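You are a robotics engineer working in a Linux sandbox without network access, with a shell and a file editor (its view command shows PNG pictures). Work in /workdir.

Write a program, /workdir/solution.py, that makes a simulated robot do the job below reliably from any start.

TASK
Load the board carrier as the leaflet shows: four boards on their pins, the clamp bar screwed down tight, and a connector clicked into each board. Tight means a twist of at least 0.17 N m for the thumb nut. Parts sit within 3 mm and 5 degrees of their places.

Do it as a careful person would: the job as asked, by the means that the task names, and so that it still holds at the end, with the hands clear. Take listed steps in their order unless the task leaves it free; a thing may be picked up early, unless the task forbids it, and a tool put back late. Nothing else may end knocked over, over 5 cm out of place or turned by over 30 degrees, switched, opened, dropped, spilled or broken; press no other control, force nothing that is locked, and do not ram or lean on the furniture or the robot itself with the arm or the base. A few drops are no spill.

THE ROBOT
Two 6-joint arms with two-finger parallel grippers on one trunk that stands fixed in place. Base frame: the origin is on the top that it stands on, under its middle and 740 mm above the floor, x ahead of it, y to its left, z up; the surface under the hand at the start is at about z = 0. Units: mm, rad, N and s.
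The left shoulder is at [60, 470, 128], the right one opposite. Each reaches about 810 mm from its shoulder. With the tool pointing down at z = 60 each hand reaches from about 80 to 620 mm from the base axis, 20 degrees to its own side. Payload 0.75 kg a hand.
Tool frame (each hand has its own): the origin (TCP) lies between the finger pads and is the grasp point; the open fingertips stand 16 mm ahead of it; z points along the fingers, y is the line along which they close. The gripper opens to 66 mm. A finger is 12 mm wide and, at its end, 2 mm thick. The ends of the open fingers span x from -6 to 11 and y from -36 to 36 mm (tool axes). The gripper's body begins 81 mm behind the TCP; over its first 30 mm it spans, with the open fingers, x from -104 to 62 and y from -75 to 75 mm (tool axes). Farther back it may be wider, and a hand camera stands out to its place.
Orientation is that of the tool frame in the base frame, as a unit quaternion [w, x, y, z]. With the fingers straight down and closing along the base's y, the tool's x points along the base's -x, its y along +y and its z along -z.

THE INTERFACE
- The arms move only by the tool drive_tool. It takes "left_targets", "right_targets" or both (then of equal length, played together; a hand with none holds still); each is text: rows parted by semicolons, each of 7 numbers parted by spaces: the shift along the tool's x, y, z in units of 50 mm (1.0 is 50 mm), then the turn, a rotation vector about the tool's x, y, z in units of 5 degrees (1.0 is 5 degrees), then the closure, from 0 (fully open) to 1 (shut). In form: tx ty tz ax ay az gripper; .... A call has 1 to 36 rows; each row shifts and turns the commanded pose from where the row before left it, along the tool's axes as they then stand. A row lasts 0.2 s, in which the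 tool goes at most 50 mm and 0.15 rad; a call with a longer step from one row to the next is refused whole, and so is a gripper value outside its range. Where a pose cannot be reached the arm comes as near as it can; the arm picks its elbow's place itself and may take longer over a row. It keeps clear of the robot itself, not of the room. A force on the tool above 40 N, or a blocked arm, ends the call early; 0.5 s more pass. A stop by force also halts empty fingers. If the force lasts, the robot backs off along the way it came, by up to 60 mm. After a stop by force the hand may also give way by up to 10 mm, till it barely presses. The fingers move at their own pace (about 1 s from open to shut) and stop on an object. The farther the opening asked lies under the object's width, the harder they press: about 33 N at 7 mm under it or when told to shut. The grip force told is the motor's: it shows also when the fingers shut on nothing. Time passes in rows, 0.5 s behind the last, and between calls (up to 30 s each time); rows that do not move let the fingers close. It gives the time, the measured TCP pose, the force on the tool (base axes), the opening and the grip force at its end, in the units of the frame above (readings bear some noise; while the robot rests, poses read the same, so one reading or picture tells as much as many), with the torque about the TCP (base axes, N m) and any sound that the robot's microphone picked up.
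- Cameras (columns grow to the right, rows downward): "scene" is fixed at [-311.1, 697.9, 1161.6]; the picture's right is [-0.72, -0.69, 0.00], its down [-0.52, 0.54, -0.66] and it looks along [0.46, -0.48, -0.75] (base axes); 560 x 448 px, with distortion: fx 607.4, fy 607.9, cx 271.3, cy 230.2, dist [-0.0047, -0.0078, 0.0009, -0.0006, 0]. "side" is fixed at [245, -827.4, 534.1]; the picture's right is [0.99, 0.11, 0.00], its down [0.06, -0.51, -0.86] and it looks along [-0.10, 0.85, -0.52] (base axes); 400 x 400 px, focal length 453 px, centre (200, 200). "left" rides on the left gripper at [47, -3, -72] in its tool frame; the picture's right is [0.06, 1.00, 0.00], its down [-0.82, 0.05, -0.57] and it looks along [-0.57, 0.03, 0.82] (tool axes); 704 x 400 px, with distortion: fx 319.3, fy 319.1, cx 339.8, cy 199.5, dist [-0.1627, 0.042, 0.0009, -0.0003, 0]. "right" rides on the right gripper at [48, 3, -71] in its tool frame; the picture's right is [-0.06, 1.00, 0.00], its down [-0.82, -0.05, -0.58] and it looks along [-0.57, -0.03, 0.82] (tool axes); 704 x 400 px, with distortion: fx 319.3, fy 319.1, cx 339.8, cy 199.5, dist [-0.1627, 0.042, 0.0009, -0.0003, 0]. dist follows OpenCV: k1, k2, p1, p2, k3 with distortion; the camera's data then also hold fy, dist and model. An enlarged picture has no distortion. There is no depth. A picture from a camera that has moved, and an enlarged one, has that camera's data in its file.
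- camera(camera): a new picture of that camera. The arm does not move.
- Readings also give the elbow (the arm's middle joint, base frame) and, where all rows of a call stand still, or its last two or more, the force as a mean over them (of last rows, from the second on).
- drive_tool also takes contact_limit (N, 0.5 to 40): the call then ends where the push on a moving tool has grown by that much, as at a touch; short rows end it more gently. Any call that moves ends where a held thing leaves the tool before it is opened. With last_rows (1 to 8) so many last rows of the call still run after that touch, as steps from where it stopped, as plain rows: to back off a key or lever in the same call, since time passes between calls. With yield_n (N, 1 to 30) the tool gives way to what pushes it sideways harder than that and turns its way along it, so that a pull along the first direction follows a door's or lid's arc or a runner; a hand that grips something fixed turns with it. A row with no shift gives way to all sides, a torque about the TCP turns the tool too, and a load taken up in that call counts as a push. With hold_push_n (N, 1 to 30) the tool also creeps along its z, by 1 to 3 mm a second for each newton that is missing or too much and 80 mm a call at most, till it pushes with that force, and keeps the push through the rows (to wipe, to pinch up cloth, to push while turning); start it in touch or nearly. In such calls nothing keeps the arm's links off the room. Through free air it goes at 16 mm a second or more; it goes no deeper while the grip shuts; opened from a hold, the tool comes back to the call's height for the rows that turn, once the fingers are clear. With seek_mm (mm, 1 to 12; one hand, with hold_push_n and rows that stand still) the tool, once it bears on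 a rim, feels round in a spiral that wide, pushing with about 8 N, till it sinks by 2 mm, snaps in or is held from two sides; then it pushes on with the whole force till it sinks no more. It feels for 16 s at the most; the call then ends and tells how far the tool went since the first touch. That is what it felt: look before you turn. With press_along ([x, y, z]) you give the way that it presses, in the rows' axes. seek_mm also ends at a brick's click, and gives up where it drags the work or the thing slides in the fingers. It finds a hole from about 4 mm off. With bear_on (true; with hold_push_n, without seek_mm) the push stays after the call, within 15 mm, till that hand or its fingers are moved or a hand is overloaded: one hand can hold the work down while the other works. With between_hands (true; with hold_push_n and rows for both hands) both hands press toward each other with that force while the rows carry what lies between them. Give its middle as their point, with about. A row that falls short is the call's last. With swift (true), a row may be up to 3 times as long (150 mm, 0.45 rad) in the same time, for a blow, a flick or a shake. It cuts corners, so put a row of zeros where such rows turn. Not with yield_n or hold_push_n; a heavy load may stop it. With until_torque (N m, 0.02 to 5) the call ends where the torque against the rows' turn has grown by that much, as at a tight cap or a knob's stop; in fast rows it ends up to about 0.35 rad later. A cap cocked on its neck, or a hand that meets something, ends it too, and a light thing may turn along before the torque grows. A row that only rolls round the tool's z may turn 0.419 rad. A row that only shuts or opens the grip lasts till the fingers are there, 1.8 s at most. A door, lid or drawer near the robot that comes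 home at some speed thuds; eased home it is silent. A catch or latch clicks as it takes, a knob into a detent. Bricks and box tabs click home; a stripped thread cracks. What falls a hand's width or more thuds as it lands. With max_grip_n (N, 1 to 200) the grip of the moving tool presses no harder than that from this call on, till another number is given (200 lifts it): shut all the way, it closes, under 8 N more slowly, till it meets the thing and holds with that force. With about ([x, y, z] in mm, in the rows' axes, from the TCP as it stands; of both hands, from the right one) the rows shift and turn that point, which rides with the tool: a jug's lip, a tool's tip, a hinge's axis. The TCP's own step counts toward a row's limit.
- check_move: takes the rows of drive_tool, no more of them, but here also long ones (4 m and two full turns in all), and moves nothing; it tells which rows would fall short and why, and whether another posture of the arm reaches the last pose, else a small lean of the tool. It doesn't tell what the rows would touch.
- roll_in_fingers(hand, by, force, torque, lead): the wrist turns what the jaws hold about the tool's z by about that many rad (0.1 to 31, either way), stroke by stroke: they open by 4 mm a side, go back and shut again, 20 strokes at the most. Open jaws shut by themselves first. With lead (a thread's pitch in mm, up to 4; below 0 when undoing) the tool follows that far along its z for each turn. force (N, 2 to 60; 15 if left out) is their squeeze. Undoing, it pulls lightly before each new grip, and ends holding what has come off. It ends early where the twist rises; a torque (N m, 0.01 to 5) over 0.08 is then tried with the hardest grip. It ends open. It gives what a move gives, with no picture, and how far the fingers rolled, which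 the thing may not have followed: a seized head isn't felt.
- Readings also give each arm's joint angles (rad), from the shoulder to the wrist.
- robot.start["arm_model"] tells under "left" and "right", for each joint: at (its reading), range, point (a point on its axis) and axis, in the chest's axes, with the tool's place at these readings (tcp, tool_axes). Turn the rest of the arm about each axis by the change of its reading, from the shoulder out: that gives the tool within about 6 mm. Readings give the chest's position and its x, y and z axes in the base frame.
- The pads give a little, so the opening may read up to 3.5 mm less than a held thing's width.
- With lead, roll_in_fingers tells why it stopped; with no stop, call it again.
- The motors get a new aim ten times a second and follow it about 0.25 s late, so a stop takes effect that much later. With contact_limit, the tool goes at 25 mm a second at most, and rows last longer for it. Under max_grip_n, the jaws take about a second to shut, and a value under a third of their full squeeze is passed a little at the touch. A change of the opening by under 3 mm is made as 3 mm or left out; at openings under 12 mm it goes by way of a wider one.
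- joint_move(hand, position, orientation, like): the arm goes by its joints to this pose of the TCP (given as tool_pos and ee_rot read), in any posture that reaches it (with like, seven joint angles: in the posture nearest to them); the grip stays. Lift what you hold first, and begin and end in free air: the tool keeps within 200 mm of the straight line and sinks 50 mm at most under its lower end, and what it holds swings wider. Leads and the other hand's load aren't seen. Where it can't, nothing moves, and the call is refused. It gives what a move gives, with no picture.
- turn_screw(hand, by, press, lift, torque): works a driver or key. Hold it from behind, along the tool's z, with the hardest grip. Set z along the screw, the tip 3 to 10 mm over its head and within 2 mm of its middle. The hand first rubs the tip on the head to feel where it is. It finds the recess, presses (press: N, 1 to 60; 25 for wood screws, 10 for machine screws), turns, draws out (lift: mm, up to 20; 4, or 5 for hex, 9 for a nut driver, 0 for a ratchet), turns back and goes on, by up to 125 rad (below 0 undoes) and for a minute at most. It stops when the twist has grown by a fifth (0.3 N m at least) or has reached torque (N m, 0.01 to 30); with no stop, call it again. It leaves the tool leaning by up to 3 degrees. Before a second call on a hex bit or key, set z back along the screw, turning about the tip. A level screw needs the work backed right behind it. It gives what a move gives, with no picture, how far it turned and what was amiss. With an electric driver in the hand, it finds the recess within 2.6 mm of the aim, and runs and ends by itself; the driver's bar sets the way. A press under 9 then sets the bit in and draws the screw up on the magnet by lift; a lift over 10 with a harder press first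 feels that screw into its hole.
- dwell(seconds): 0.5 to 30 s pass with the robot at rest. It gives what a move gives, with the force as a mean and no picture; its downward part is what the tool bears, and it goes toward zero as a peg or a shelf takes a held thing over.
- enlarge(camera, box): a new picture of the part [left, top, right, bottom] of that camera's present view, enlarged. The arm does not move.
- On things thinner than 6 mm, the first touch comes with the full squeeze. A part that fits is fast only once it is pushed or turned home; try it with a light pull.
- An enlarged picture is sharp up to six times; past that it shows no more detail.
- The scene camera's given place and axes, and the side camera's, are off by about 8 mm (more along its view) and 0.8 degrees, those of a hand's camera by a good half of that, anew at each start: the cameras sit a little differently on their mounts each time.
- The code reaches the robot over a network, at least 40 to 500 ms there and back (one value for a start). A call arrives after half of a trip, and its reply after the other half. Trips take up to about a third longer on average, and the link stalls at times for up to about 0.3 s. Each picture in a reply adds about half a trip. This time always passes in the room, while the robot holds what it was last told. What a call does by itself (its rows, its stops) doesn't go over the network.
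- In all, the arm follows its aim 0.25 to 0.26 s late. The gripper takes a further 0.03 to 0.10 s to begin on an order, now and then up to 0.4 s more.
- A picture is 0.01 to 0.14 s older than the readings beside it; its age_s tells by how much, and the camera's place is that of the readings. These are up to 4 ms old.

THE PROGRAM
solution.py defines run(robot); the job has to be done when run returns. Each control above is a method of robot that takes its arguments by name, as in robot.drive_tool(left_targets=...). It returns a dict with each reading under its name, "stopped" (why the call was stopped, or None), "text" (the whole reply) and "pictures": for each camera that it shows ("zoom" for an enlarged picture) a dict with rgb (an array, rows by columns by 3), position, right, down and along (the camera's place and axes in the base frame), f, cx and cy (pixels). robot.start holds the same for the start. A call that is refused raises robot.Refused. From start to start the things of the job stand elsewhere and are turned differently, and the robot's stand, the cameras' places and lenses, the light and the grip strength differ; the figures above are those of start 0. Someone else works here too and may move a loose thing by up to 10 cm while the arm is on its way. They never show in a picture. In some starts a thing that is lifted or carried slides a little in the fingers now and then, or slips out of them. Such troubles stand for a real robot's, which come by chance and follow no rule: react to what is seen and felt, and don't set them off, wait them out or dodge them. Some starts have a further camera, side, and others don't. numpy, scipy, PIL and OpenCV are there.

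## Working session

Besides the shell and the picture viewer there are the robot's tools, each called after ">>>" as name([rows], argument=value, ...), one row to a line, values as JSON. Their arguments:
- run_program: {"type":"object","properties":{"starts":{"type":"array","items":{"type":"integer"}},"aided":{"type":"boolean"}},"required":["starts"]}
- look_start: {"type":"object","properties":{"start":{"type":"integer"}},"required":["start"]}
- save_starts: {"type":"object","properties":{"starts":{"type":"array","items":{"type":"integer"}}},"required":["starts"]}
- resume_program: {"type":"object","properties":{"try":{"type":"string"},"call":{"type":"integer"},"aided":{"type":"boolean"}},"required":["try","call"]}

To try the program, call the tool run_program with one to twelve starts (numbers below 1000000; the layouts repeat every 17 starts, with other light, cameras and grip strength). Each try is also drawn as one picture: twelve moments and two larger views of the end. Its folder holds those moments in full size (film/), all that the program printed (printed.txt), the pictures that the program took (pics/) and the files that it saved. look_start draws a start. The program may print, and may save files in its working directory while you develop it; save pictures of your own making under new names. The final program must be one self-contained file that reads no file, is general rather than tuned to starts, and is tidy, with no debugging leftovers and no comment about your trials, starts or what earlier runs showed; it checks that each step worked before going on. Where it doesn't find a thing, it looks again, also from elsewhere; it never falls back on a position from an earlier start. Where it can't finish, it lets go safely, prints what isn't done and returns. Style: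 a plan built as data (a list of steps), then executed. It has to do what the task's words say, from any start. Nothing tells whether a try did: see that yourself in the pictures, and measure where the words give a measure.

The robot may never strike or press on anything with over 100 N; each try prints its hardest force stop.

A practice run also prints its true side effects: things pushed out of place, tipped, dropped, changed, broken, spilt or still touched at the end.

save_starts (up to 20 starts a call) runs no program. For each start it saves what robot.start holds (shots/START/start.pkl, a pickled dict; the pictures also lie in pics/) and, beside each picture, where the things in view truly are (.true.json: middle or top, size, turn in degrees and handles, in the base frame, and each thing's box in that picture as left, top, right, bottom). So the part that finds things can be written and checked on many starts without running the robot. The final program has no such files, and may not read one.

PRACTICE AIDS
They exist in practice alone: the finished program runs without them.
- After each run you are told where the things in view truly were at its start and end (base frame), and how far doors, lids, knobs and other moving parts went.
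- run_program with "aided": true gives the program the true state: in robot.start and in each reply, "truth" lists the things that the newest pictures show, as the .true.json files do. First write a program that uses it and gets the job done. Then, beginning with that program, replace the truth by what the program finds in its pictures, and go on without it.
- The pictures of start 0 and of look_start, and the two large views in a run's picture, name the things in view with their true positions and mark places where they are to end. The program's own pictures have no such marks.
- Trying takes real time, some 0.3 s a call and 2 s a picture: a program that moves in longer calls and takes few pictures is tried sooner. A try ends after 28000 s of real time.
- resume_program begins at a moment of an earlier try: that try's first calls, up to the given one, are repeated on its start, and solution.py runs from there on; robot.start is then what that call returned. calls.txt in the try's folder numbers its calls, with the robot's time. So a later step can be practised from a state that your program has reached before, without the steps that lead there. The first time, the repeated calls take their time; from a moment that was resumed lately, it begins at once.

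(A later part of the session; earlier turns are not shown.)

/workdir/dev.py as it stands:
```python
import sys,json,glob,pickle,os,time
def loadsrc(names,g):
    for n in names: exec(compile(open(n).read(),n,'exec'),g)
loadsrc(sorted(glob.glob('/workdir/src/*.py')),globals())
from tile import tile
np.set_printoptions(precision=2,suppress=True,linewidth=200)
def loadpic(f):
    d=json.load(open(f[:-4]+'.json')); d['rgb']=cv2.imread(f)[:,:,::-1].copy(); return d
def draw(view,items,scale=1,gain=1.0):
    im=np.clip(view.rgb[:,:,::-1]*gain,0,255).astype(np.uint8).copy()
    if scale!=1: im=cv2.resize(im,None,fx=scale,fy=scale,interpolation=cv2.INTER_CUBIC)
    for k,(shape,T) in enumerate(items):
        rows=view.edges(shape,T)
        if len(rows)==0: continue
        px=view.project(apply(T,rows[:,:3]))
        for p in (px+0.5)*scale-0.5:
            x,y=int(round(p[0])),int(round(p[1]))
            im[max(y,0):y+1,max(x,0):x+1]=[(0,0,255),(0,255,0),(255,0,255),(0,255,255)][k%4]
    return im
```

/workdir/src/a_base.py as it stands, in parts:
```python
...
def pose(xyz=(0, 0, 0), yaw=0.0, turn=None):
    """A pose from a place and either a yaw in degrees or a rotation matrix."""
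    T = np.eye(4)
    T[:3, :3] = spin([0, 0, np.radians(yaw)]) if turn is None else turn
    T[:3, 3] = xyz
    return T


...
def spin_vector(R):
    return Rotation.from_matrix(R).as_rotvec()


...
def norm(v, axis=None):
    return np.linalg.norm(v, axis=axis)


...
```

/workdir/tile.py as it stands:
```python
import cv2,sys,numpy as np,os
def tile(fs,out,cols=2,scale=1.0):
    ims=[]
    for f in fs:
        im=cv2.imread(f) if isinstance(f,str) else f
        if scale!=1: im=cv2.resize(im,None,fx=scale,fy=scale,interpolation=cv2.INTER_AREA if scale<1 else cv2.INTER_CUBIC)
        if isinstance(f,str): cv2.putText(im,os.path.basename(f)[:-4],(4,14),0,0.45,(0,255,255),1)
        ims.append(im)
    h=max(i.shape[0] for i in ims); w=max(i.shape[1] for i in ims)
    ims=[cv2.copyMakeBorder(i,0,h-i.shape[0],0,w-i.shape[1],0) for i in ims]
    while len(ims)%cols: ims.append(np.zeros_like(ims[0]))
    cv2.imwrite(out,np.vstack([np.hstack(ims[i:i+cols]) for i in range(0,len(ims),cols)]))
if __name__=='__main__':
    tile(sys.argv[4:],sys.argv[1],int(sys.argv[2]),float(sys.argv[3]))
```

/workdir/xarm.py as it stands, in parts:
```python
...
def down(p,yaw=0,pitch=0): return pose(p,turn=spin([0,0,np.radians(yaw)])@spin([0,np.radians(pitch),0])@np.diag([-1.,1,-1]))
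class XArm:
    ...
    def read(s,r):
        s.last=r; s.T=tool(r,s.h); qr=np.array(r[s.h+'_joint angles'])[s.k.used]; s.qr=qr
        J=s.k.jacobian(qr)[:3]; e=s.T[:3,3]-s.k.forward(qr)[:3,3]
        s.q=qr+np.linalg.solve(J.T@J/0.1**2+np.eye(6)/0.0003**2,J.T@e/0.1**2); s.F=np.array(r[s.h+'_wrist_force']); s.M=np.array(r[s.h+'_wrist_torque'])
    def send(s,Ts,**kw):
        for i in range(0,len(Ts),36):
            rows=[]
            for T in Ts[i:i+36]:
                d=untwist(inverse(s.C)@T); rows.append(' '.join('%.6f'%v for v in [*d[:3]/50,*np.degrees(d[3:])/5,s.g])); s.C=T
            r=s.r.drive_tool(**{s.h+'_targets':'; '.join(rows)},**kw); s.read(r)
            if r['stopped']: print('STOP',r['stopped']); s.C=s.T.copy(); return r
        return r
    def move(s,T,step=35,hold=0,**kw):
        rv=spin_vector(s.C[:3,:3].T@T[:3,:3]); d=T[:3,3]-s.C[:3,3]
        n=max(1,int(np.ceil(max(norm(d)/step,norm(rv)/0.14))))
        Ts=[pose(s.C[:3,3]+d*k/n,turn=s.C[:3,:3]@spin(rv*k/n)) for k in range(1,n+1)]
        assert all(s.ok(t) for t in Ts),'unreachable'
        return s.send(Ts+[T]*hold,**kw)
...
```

View /workdir/v/a.png

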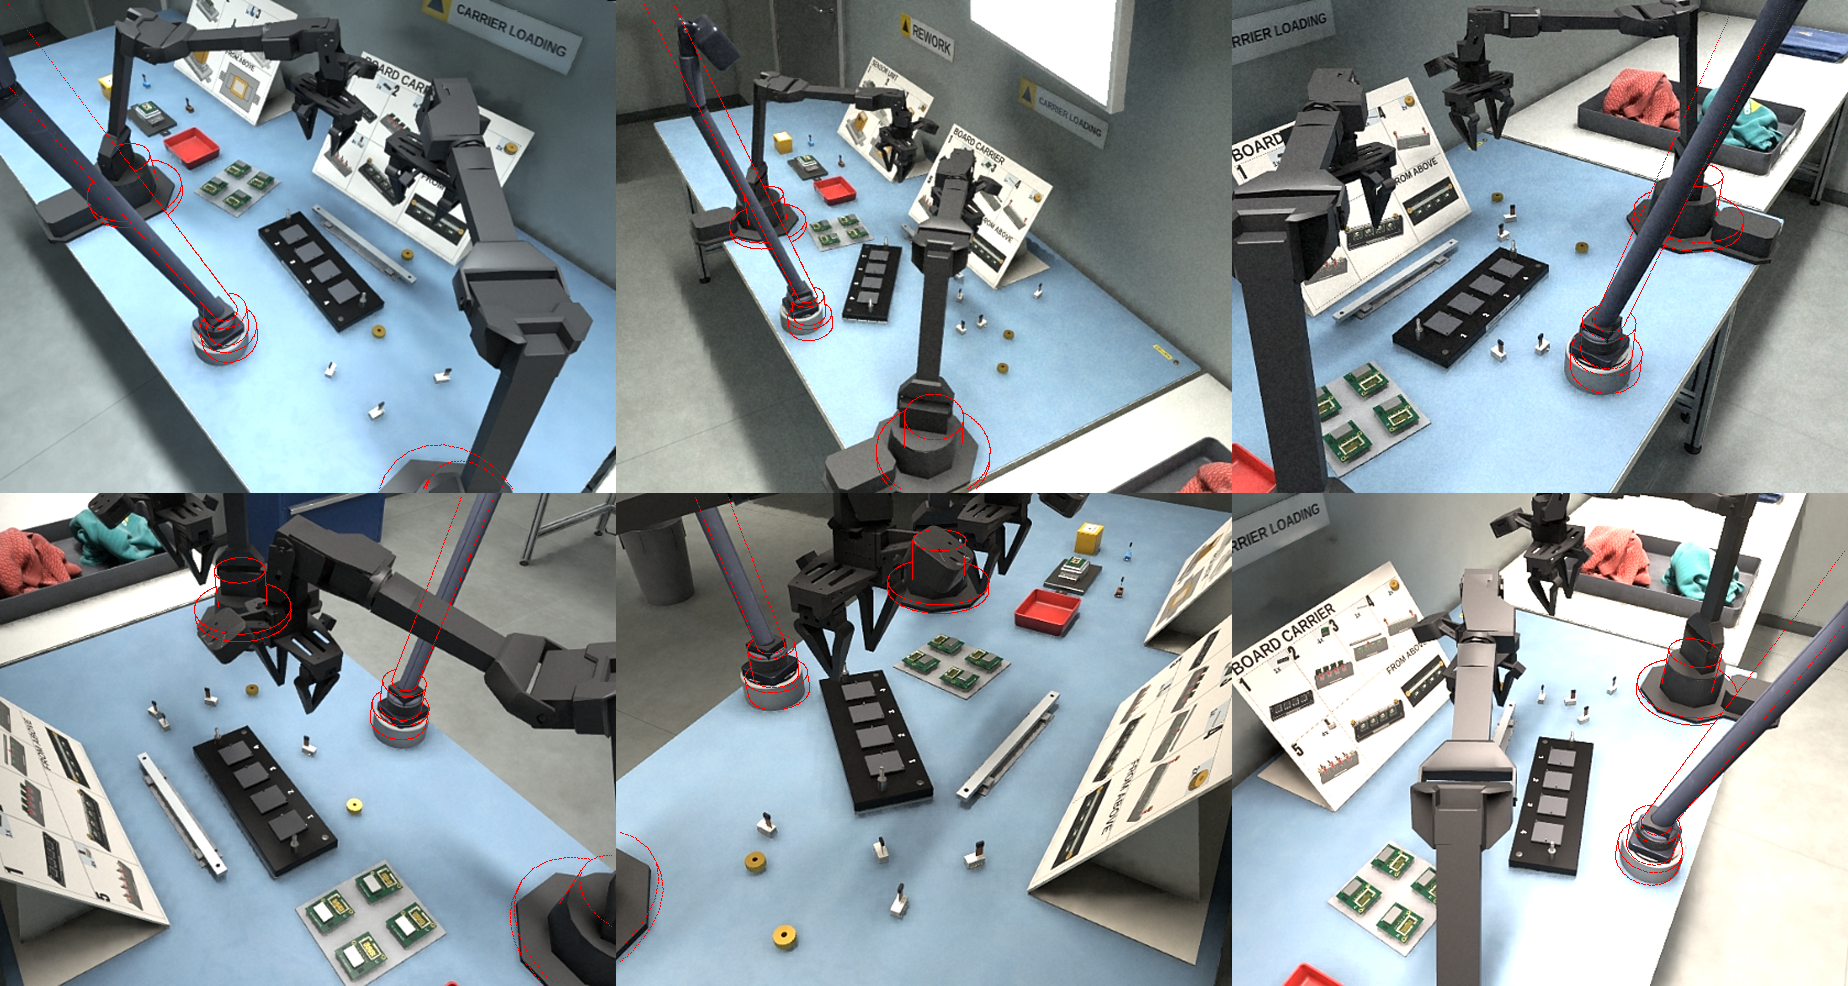

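```bash
cd /workdir; ls runs/004_start10/pics/*.png | wc -l; python3 tile.py v/a.png 5 0.55 $(ls runs/004_start10/pics/*zoom*.png | head -30)
```

```text
28
```

View /workdir/v/a.png

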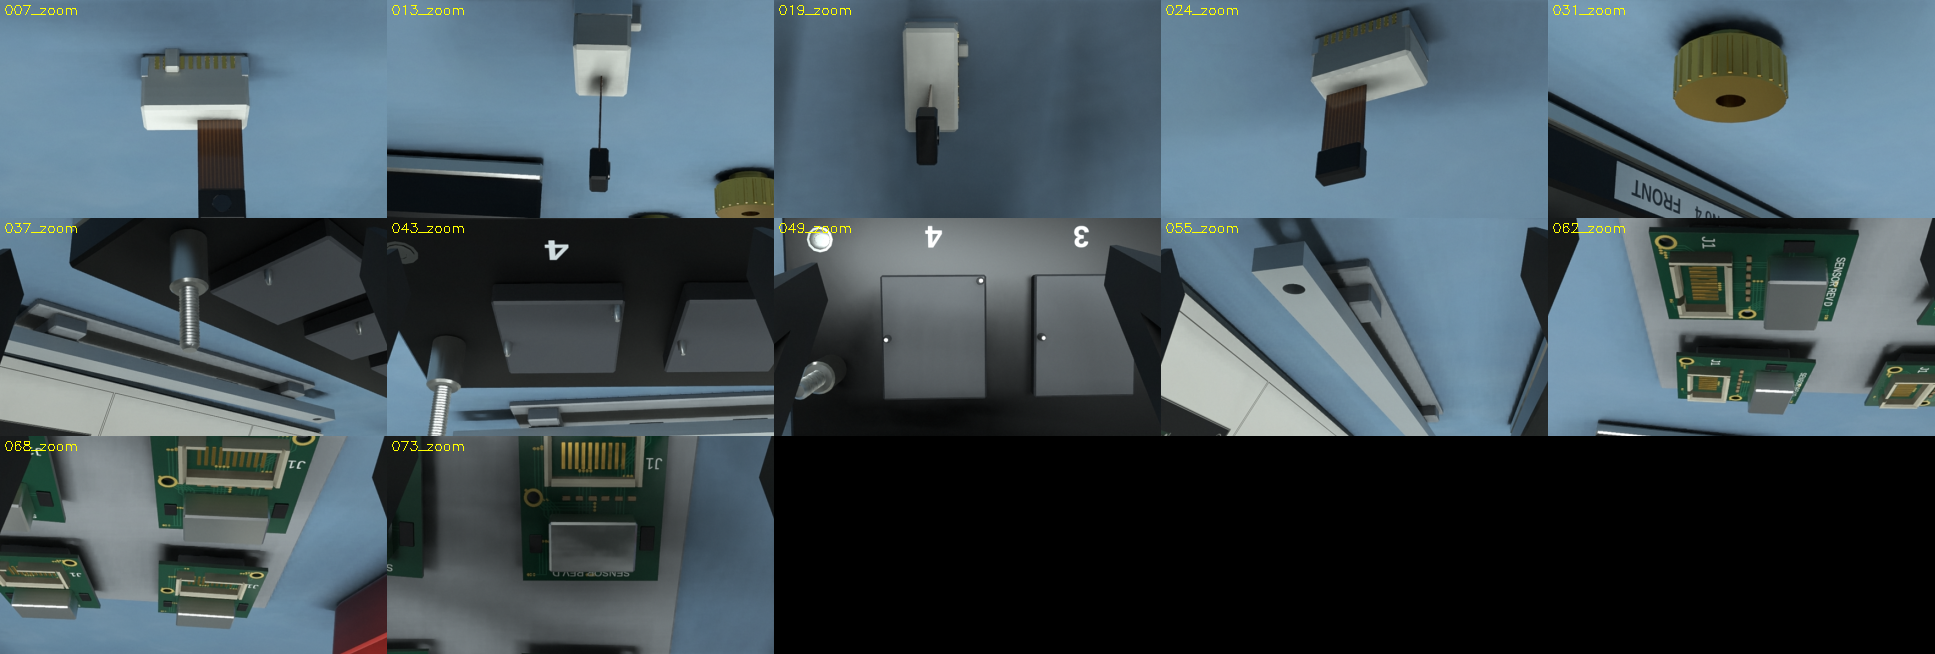

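```bash
cd /workdir; cat > solution.py <<'E'
import sys; sys.path.insert(0,'/workdir')
from xarm import *
def run(robot):
    L=XArm(robot,'left'); R=XArm(robot,'right'); rng=np.random.default_rng(1)
    L.move(down([280,380,200])); out={}
    for p,yaw,pitch in (([260,-150,110],0,0),([270,50,110],60,0),([240,100,110],90,-25)):
        T0=down(p,yaw,pitch); R.move(T0); r=np.array([p[0]-60,p[1]+470,0.]); r/=norm(r); t=np.array([-r[1],r[0],0]); z=np.array([0,0,1.])
        ways={'plain':[6*z,12*z,9*z,6*z,4.5*z,3*z,2*z,z,0*z],
              'slant':[6*z+3*t,12*z+6*t,12*z+6*t,9*z+4*t,6*z+2.5*t,4.5*z+1.5*t,3*z+.8*t,2*z+.3*t,z,0*z],
              'wiggle':[6*z]+[(12-k*.5)*z+t*a for k,a in enumerate([4,4,-3.5,-3.5,3,3,-2.6,-2.6,2.2,2.2,-1.8,-1.8,1.4,1.4,-1,-1,.5,.5,0,0,0,0,0,0,0])]}
        for name,way in ways.items():
            trim=np.zeros(3); E=[]; D=[]
            for trial in range(5):
                goal=T0[:3,3]+rng.normal(size=3)*[1.5,1.5,0]; e=[]
                for k in range(4):
                    R.send([pose(goal+trim+w,turn=T0[:3,:3]) for w in way]); m=goal-R.T[:3,3]; e.append([m@r,m@t,m[2]]); trim+=m*(1 if k==0 and trial==0 else 0.7)
                a=R.T[:3,3].copy(); R.read(robot.dwell(seconds=2)); b=R.T[:3,3]-a; R.move(pose(-4*z)@R.C,step=0.8); d=R.T[:3,3]-a; D.append([b@r,b@t,b[2],d@r,d@t,d[2]]); E.append(e)
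            E=np.array(E); D=np.array(D)
            print(p,name,'first',np.sqrt((E[1:,0]**2).mean(0)),'later',np.sqrt((E[1:,1:]**2).mean((0,1))),'dwell',D.mean(0)[:3],'desc',D.mean(0)[3:],D.std(0)[3:],'rot',np.degrees(spin_vector(R.T[:3,:3]@T0[:3,:3].T)))
E
```

```text
(no output)
```

>>> run_program(starts=[10], aided=true)

```text
start 10: the program ran to its end; ended at 851 s after 274 calls; force stops 0; side effects: none; picture: runs/011_start10/film.png
truly, at the start (base frame, mm): board carrier middle [281.0, -25.0, 31.0], turned -90.0 degrees; sensor board middle [261.0, 307.0, 17.0], turned -73.0 degrees; sensor board middle [280.0, 235.0, 17.0], turned -78.0 degrees; sensor board middle [342.0, 328.0, 17.0], turned -76.0 degrees; sensor board middle [361.0, 257.0, 17.0], turned -72.0 degrees; clamp bar middle [414.0, -37.0, 17.0], turned -85.0 degrees; sensor connector middle [99.0, -246.0, 19.0], turned -57.0 degrees; sensor connector middle [213.0, -271.0, 19.0], turned -85.0 degrees; sensor connector middle [452.0, -277.0, 19.0], turned 127.0 degrees; sensor connector middle [345.0, -236.0, 19.0], turned -53.0 degrees; thumb nut middle [173.0, -99.0, 7.0], turned -60.0 degrees; thumb nut middle [149.0, -166.0, 7.0], turned 158.0 degrees; bar rest middle [414.0, -37.0, 6.0], turned -85.0 degrees; carrier leaflet middle [571.0, 8.0, 133.0], turned -88.0 degrees; board rest middle [311.0, 282.0, 6.0], turned -75.0 degrees
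truly, at the end (base frame, mm): board carrier middle [281.0, -25.0, 31.0], turned -90.0 degrees; sensor board middle [261.0, 307.0, 17.0], turned -73.0 degrees; sensor board middle [280.0, 235.0, 17.0], turned -78.0 degrees; sensor board middle [342.0, 328.0, 17.0], turned -76.0 degrees; sensor board middle [361.0, 257.0, 17.0], turned -72.0 degrees; clamp bar middle [414.0, -37.0, 17.0], turned -85.0 degrees; sensor connector middle [99.0, -246.0, 19.0], turned -57.0 degrees; sensor connector middle [213.0, -271.0, 19.0], turned -85.0 degrees; sensor connector middle [452.0, -277.0, 19.0], turned 127.0 degrees; sensor connector middle [345.0, -236.0, 19.0], turned -53.0 degrees; thumb nut middle [173.0, -99.0, 7.0], turned -60.0 degrees; thumb nut middle [149.0, -166.0, 7.0], turned 158.0 degrees; red scrap tray middle [315.0, 460.0, 15.0], turned -90.0 degrees; board rest middle [311.0, 282.0, 6.0], turned -75.0 degrees; bar rest middle [414.0, -37.0, 6.0], turned -85.0 degrees; carrier leaflet middle [571.0, 8.0, 133.0], turned -88.0 degrees
[260, -150, 110] plain first [0.33 0.92 1.66] later [0.56 0.31 0.84] dwell [-0.27 -0.03 -0.34] desc [ 0.22 -0.05 -2.3 ] [0.32 0.29 0.77] rot [ 0.11 -0.34  0.  ]
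[260, -150, 110] slant first [0.37 0.25 2.44] later [0.66 0.5  0.77] dwell [-0.22 -0.14 -0.48] desc [-0.26 -0.45 -3.42] [0.87 0.27 1.  ] rot [ 0.23 -0.46  0.11]
[260, -150, 110] wiggle first [0.57 0.52 1.45] later [0.6  0.38 0.78] dwell [-0.29  0.05 -0.46] desc [ 0.    0.07 -3.18] [0.41 0.03 0.57] rot [ 0.23 -0.34  0.  ]
[270, 50, 110] plain first [0.65 1.7  5.61] later [0.36 0.7  2.73] dwell [-0.12  0.04 -0.1 ] desc [-0.15  0.16 -5.4 ] [0.33 0.13 1.33] rot [-1.02 -0.06 -0.25]
[270, 50, 110] slant first [0.69 0.76 3.62] later [0.73 0.29 3.62] dwell [-0.07 -0.16  0.18] desc [ 0.36 -0.24 -2.72] [0.42 0.19 2.16] rot [-0.91 -0.26 -0.25]
[270, 50, 110] wiggle first [0.22 0.45 2.24] later [0.44 0.39 2.15] dwell [-0.09  0.01  0.14] desc [-0.03 -0.1  -4.  ] [0.44 0.14 0.97] rot [-1.02 -0.06 -0.25]
[240, 100, 110] plain first [0.58 1.09 3.61] later [0.47 0.49 1.82] dwell [-0.16  0.05 -0.44] desc [ 0.34 -0.02 -1.74] [0.23 0.17 0.89] rot [-0.33 -0.65 -0.06]
[240, 100, 110] slant first [0.81 0.37 3.09] later [0.58 0.32 1.28] dwell [-0.25 -0.08 -0.52] desc [ 0.03 -0.22 -2.68] [0.29 0.14 0.81] rot [-0.92 -0.41 -0.01]
[240, 100, 110] wiggle first [0.81 0.42 5.63] later [0.86 0.48 1.51] dwell [-0.12 -0.02 -0.38] desc [ 0.21  0.   -1.92] [0.52 0.18 1.43] rot [-0.5  -0.47 -0.11]
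```

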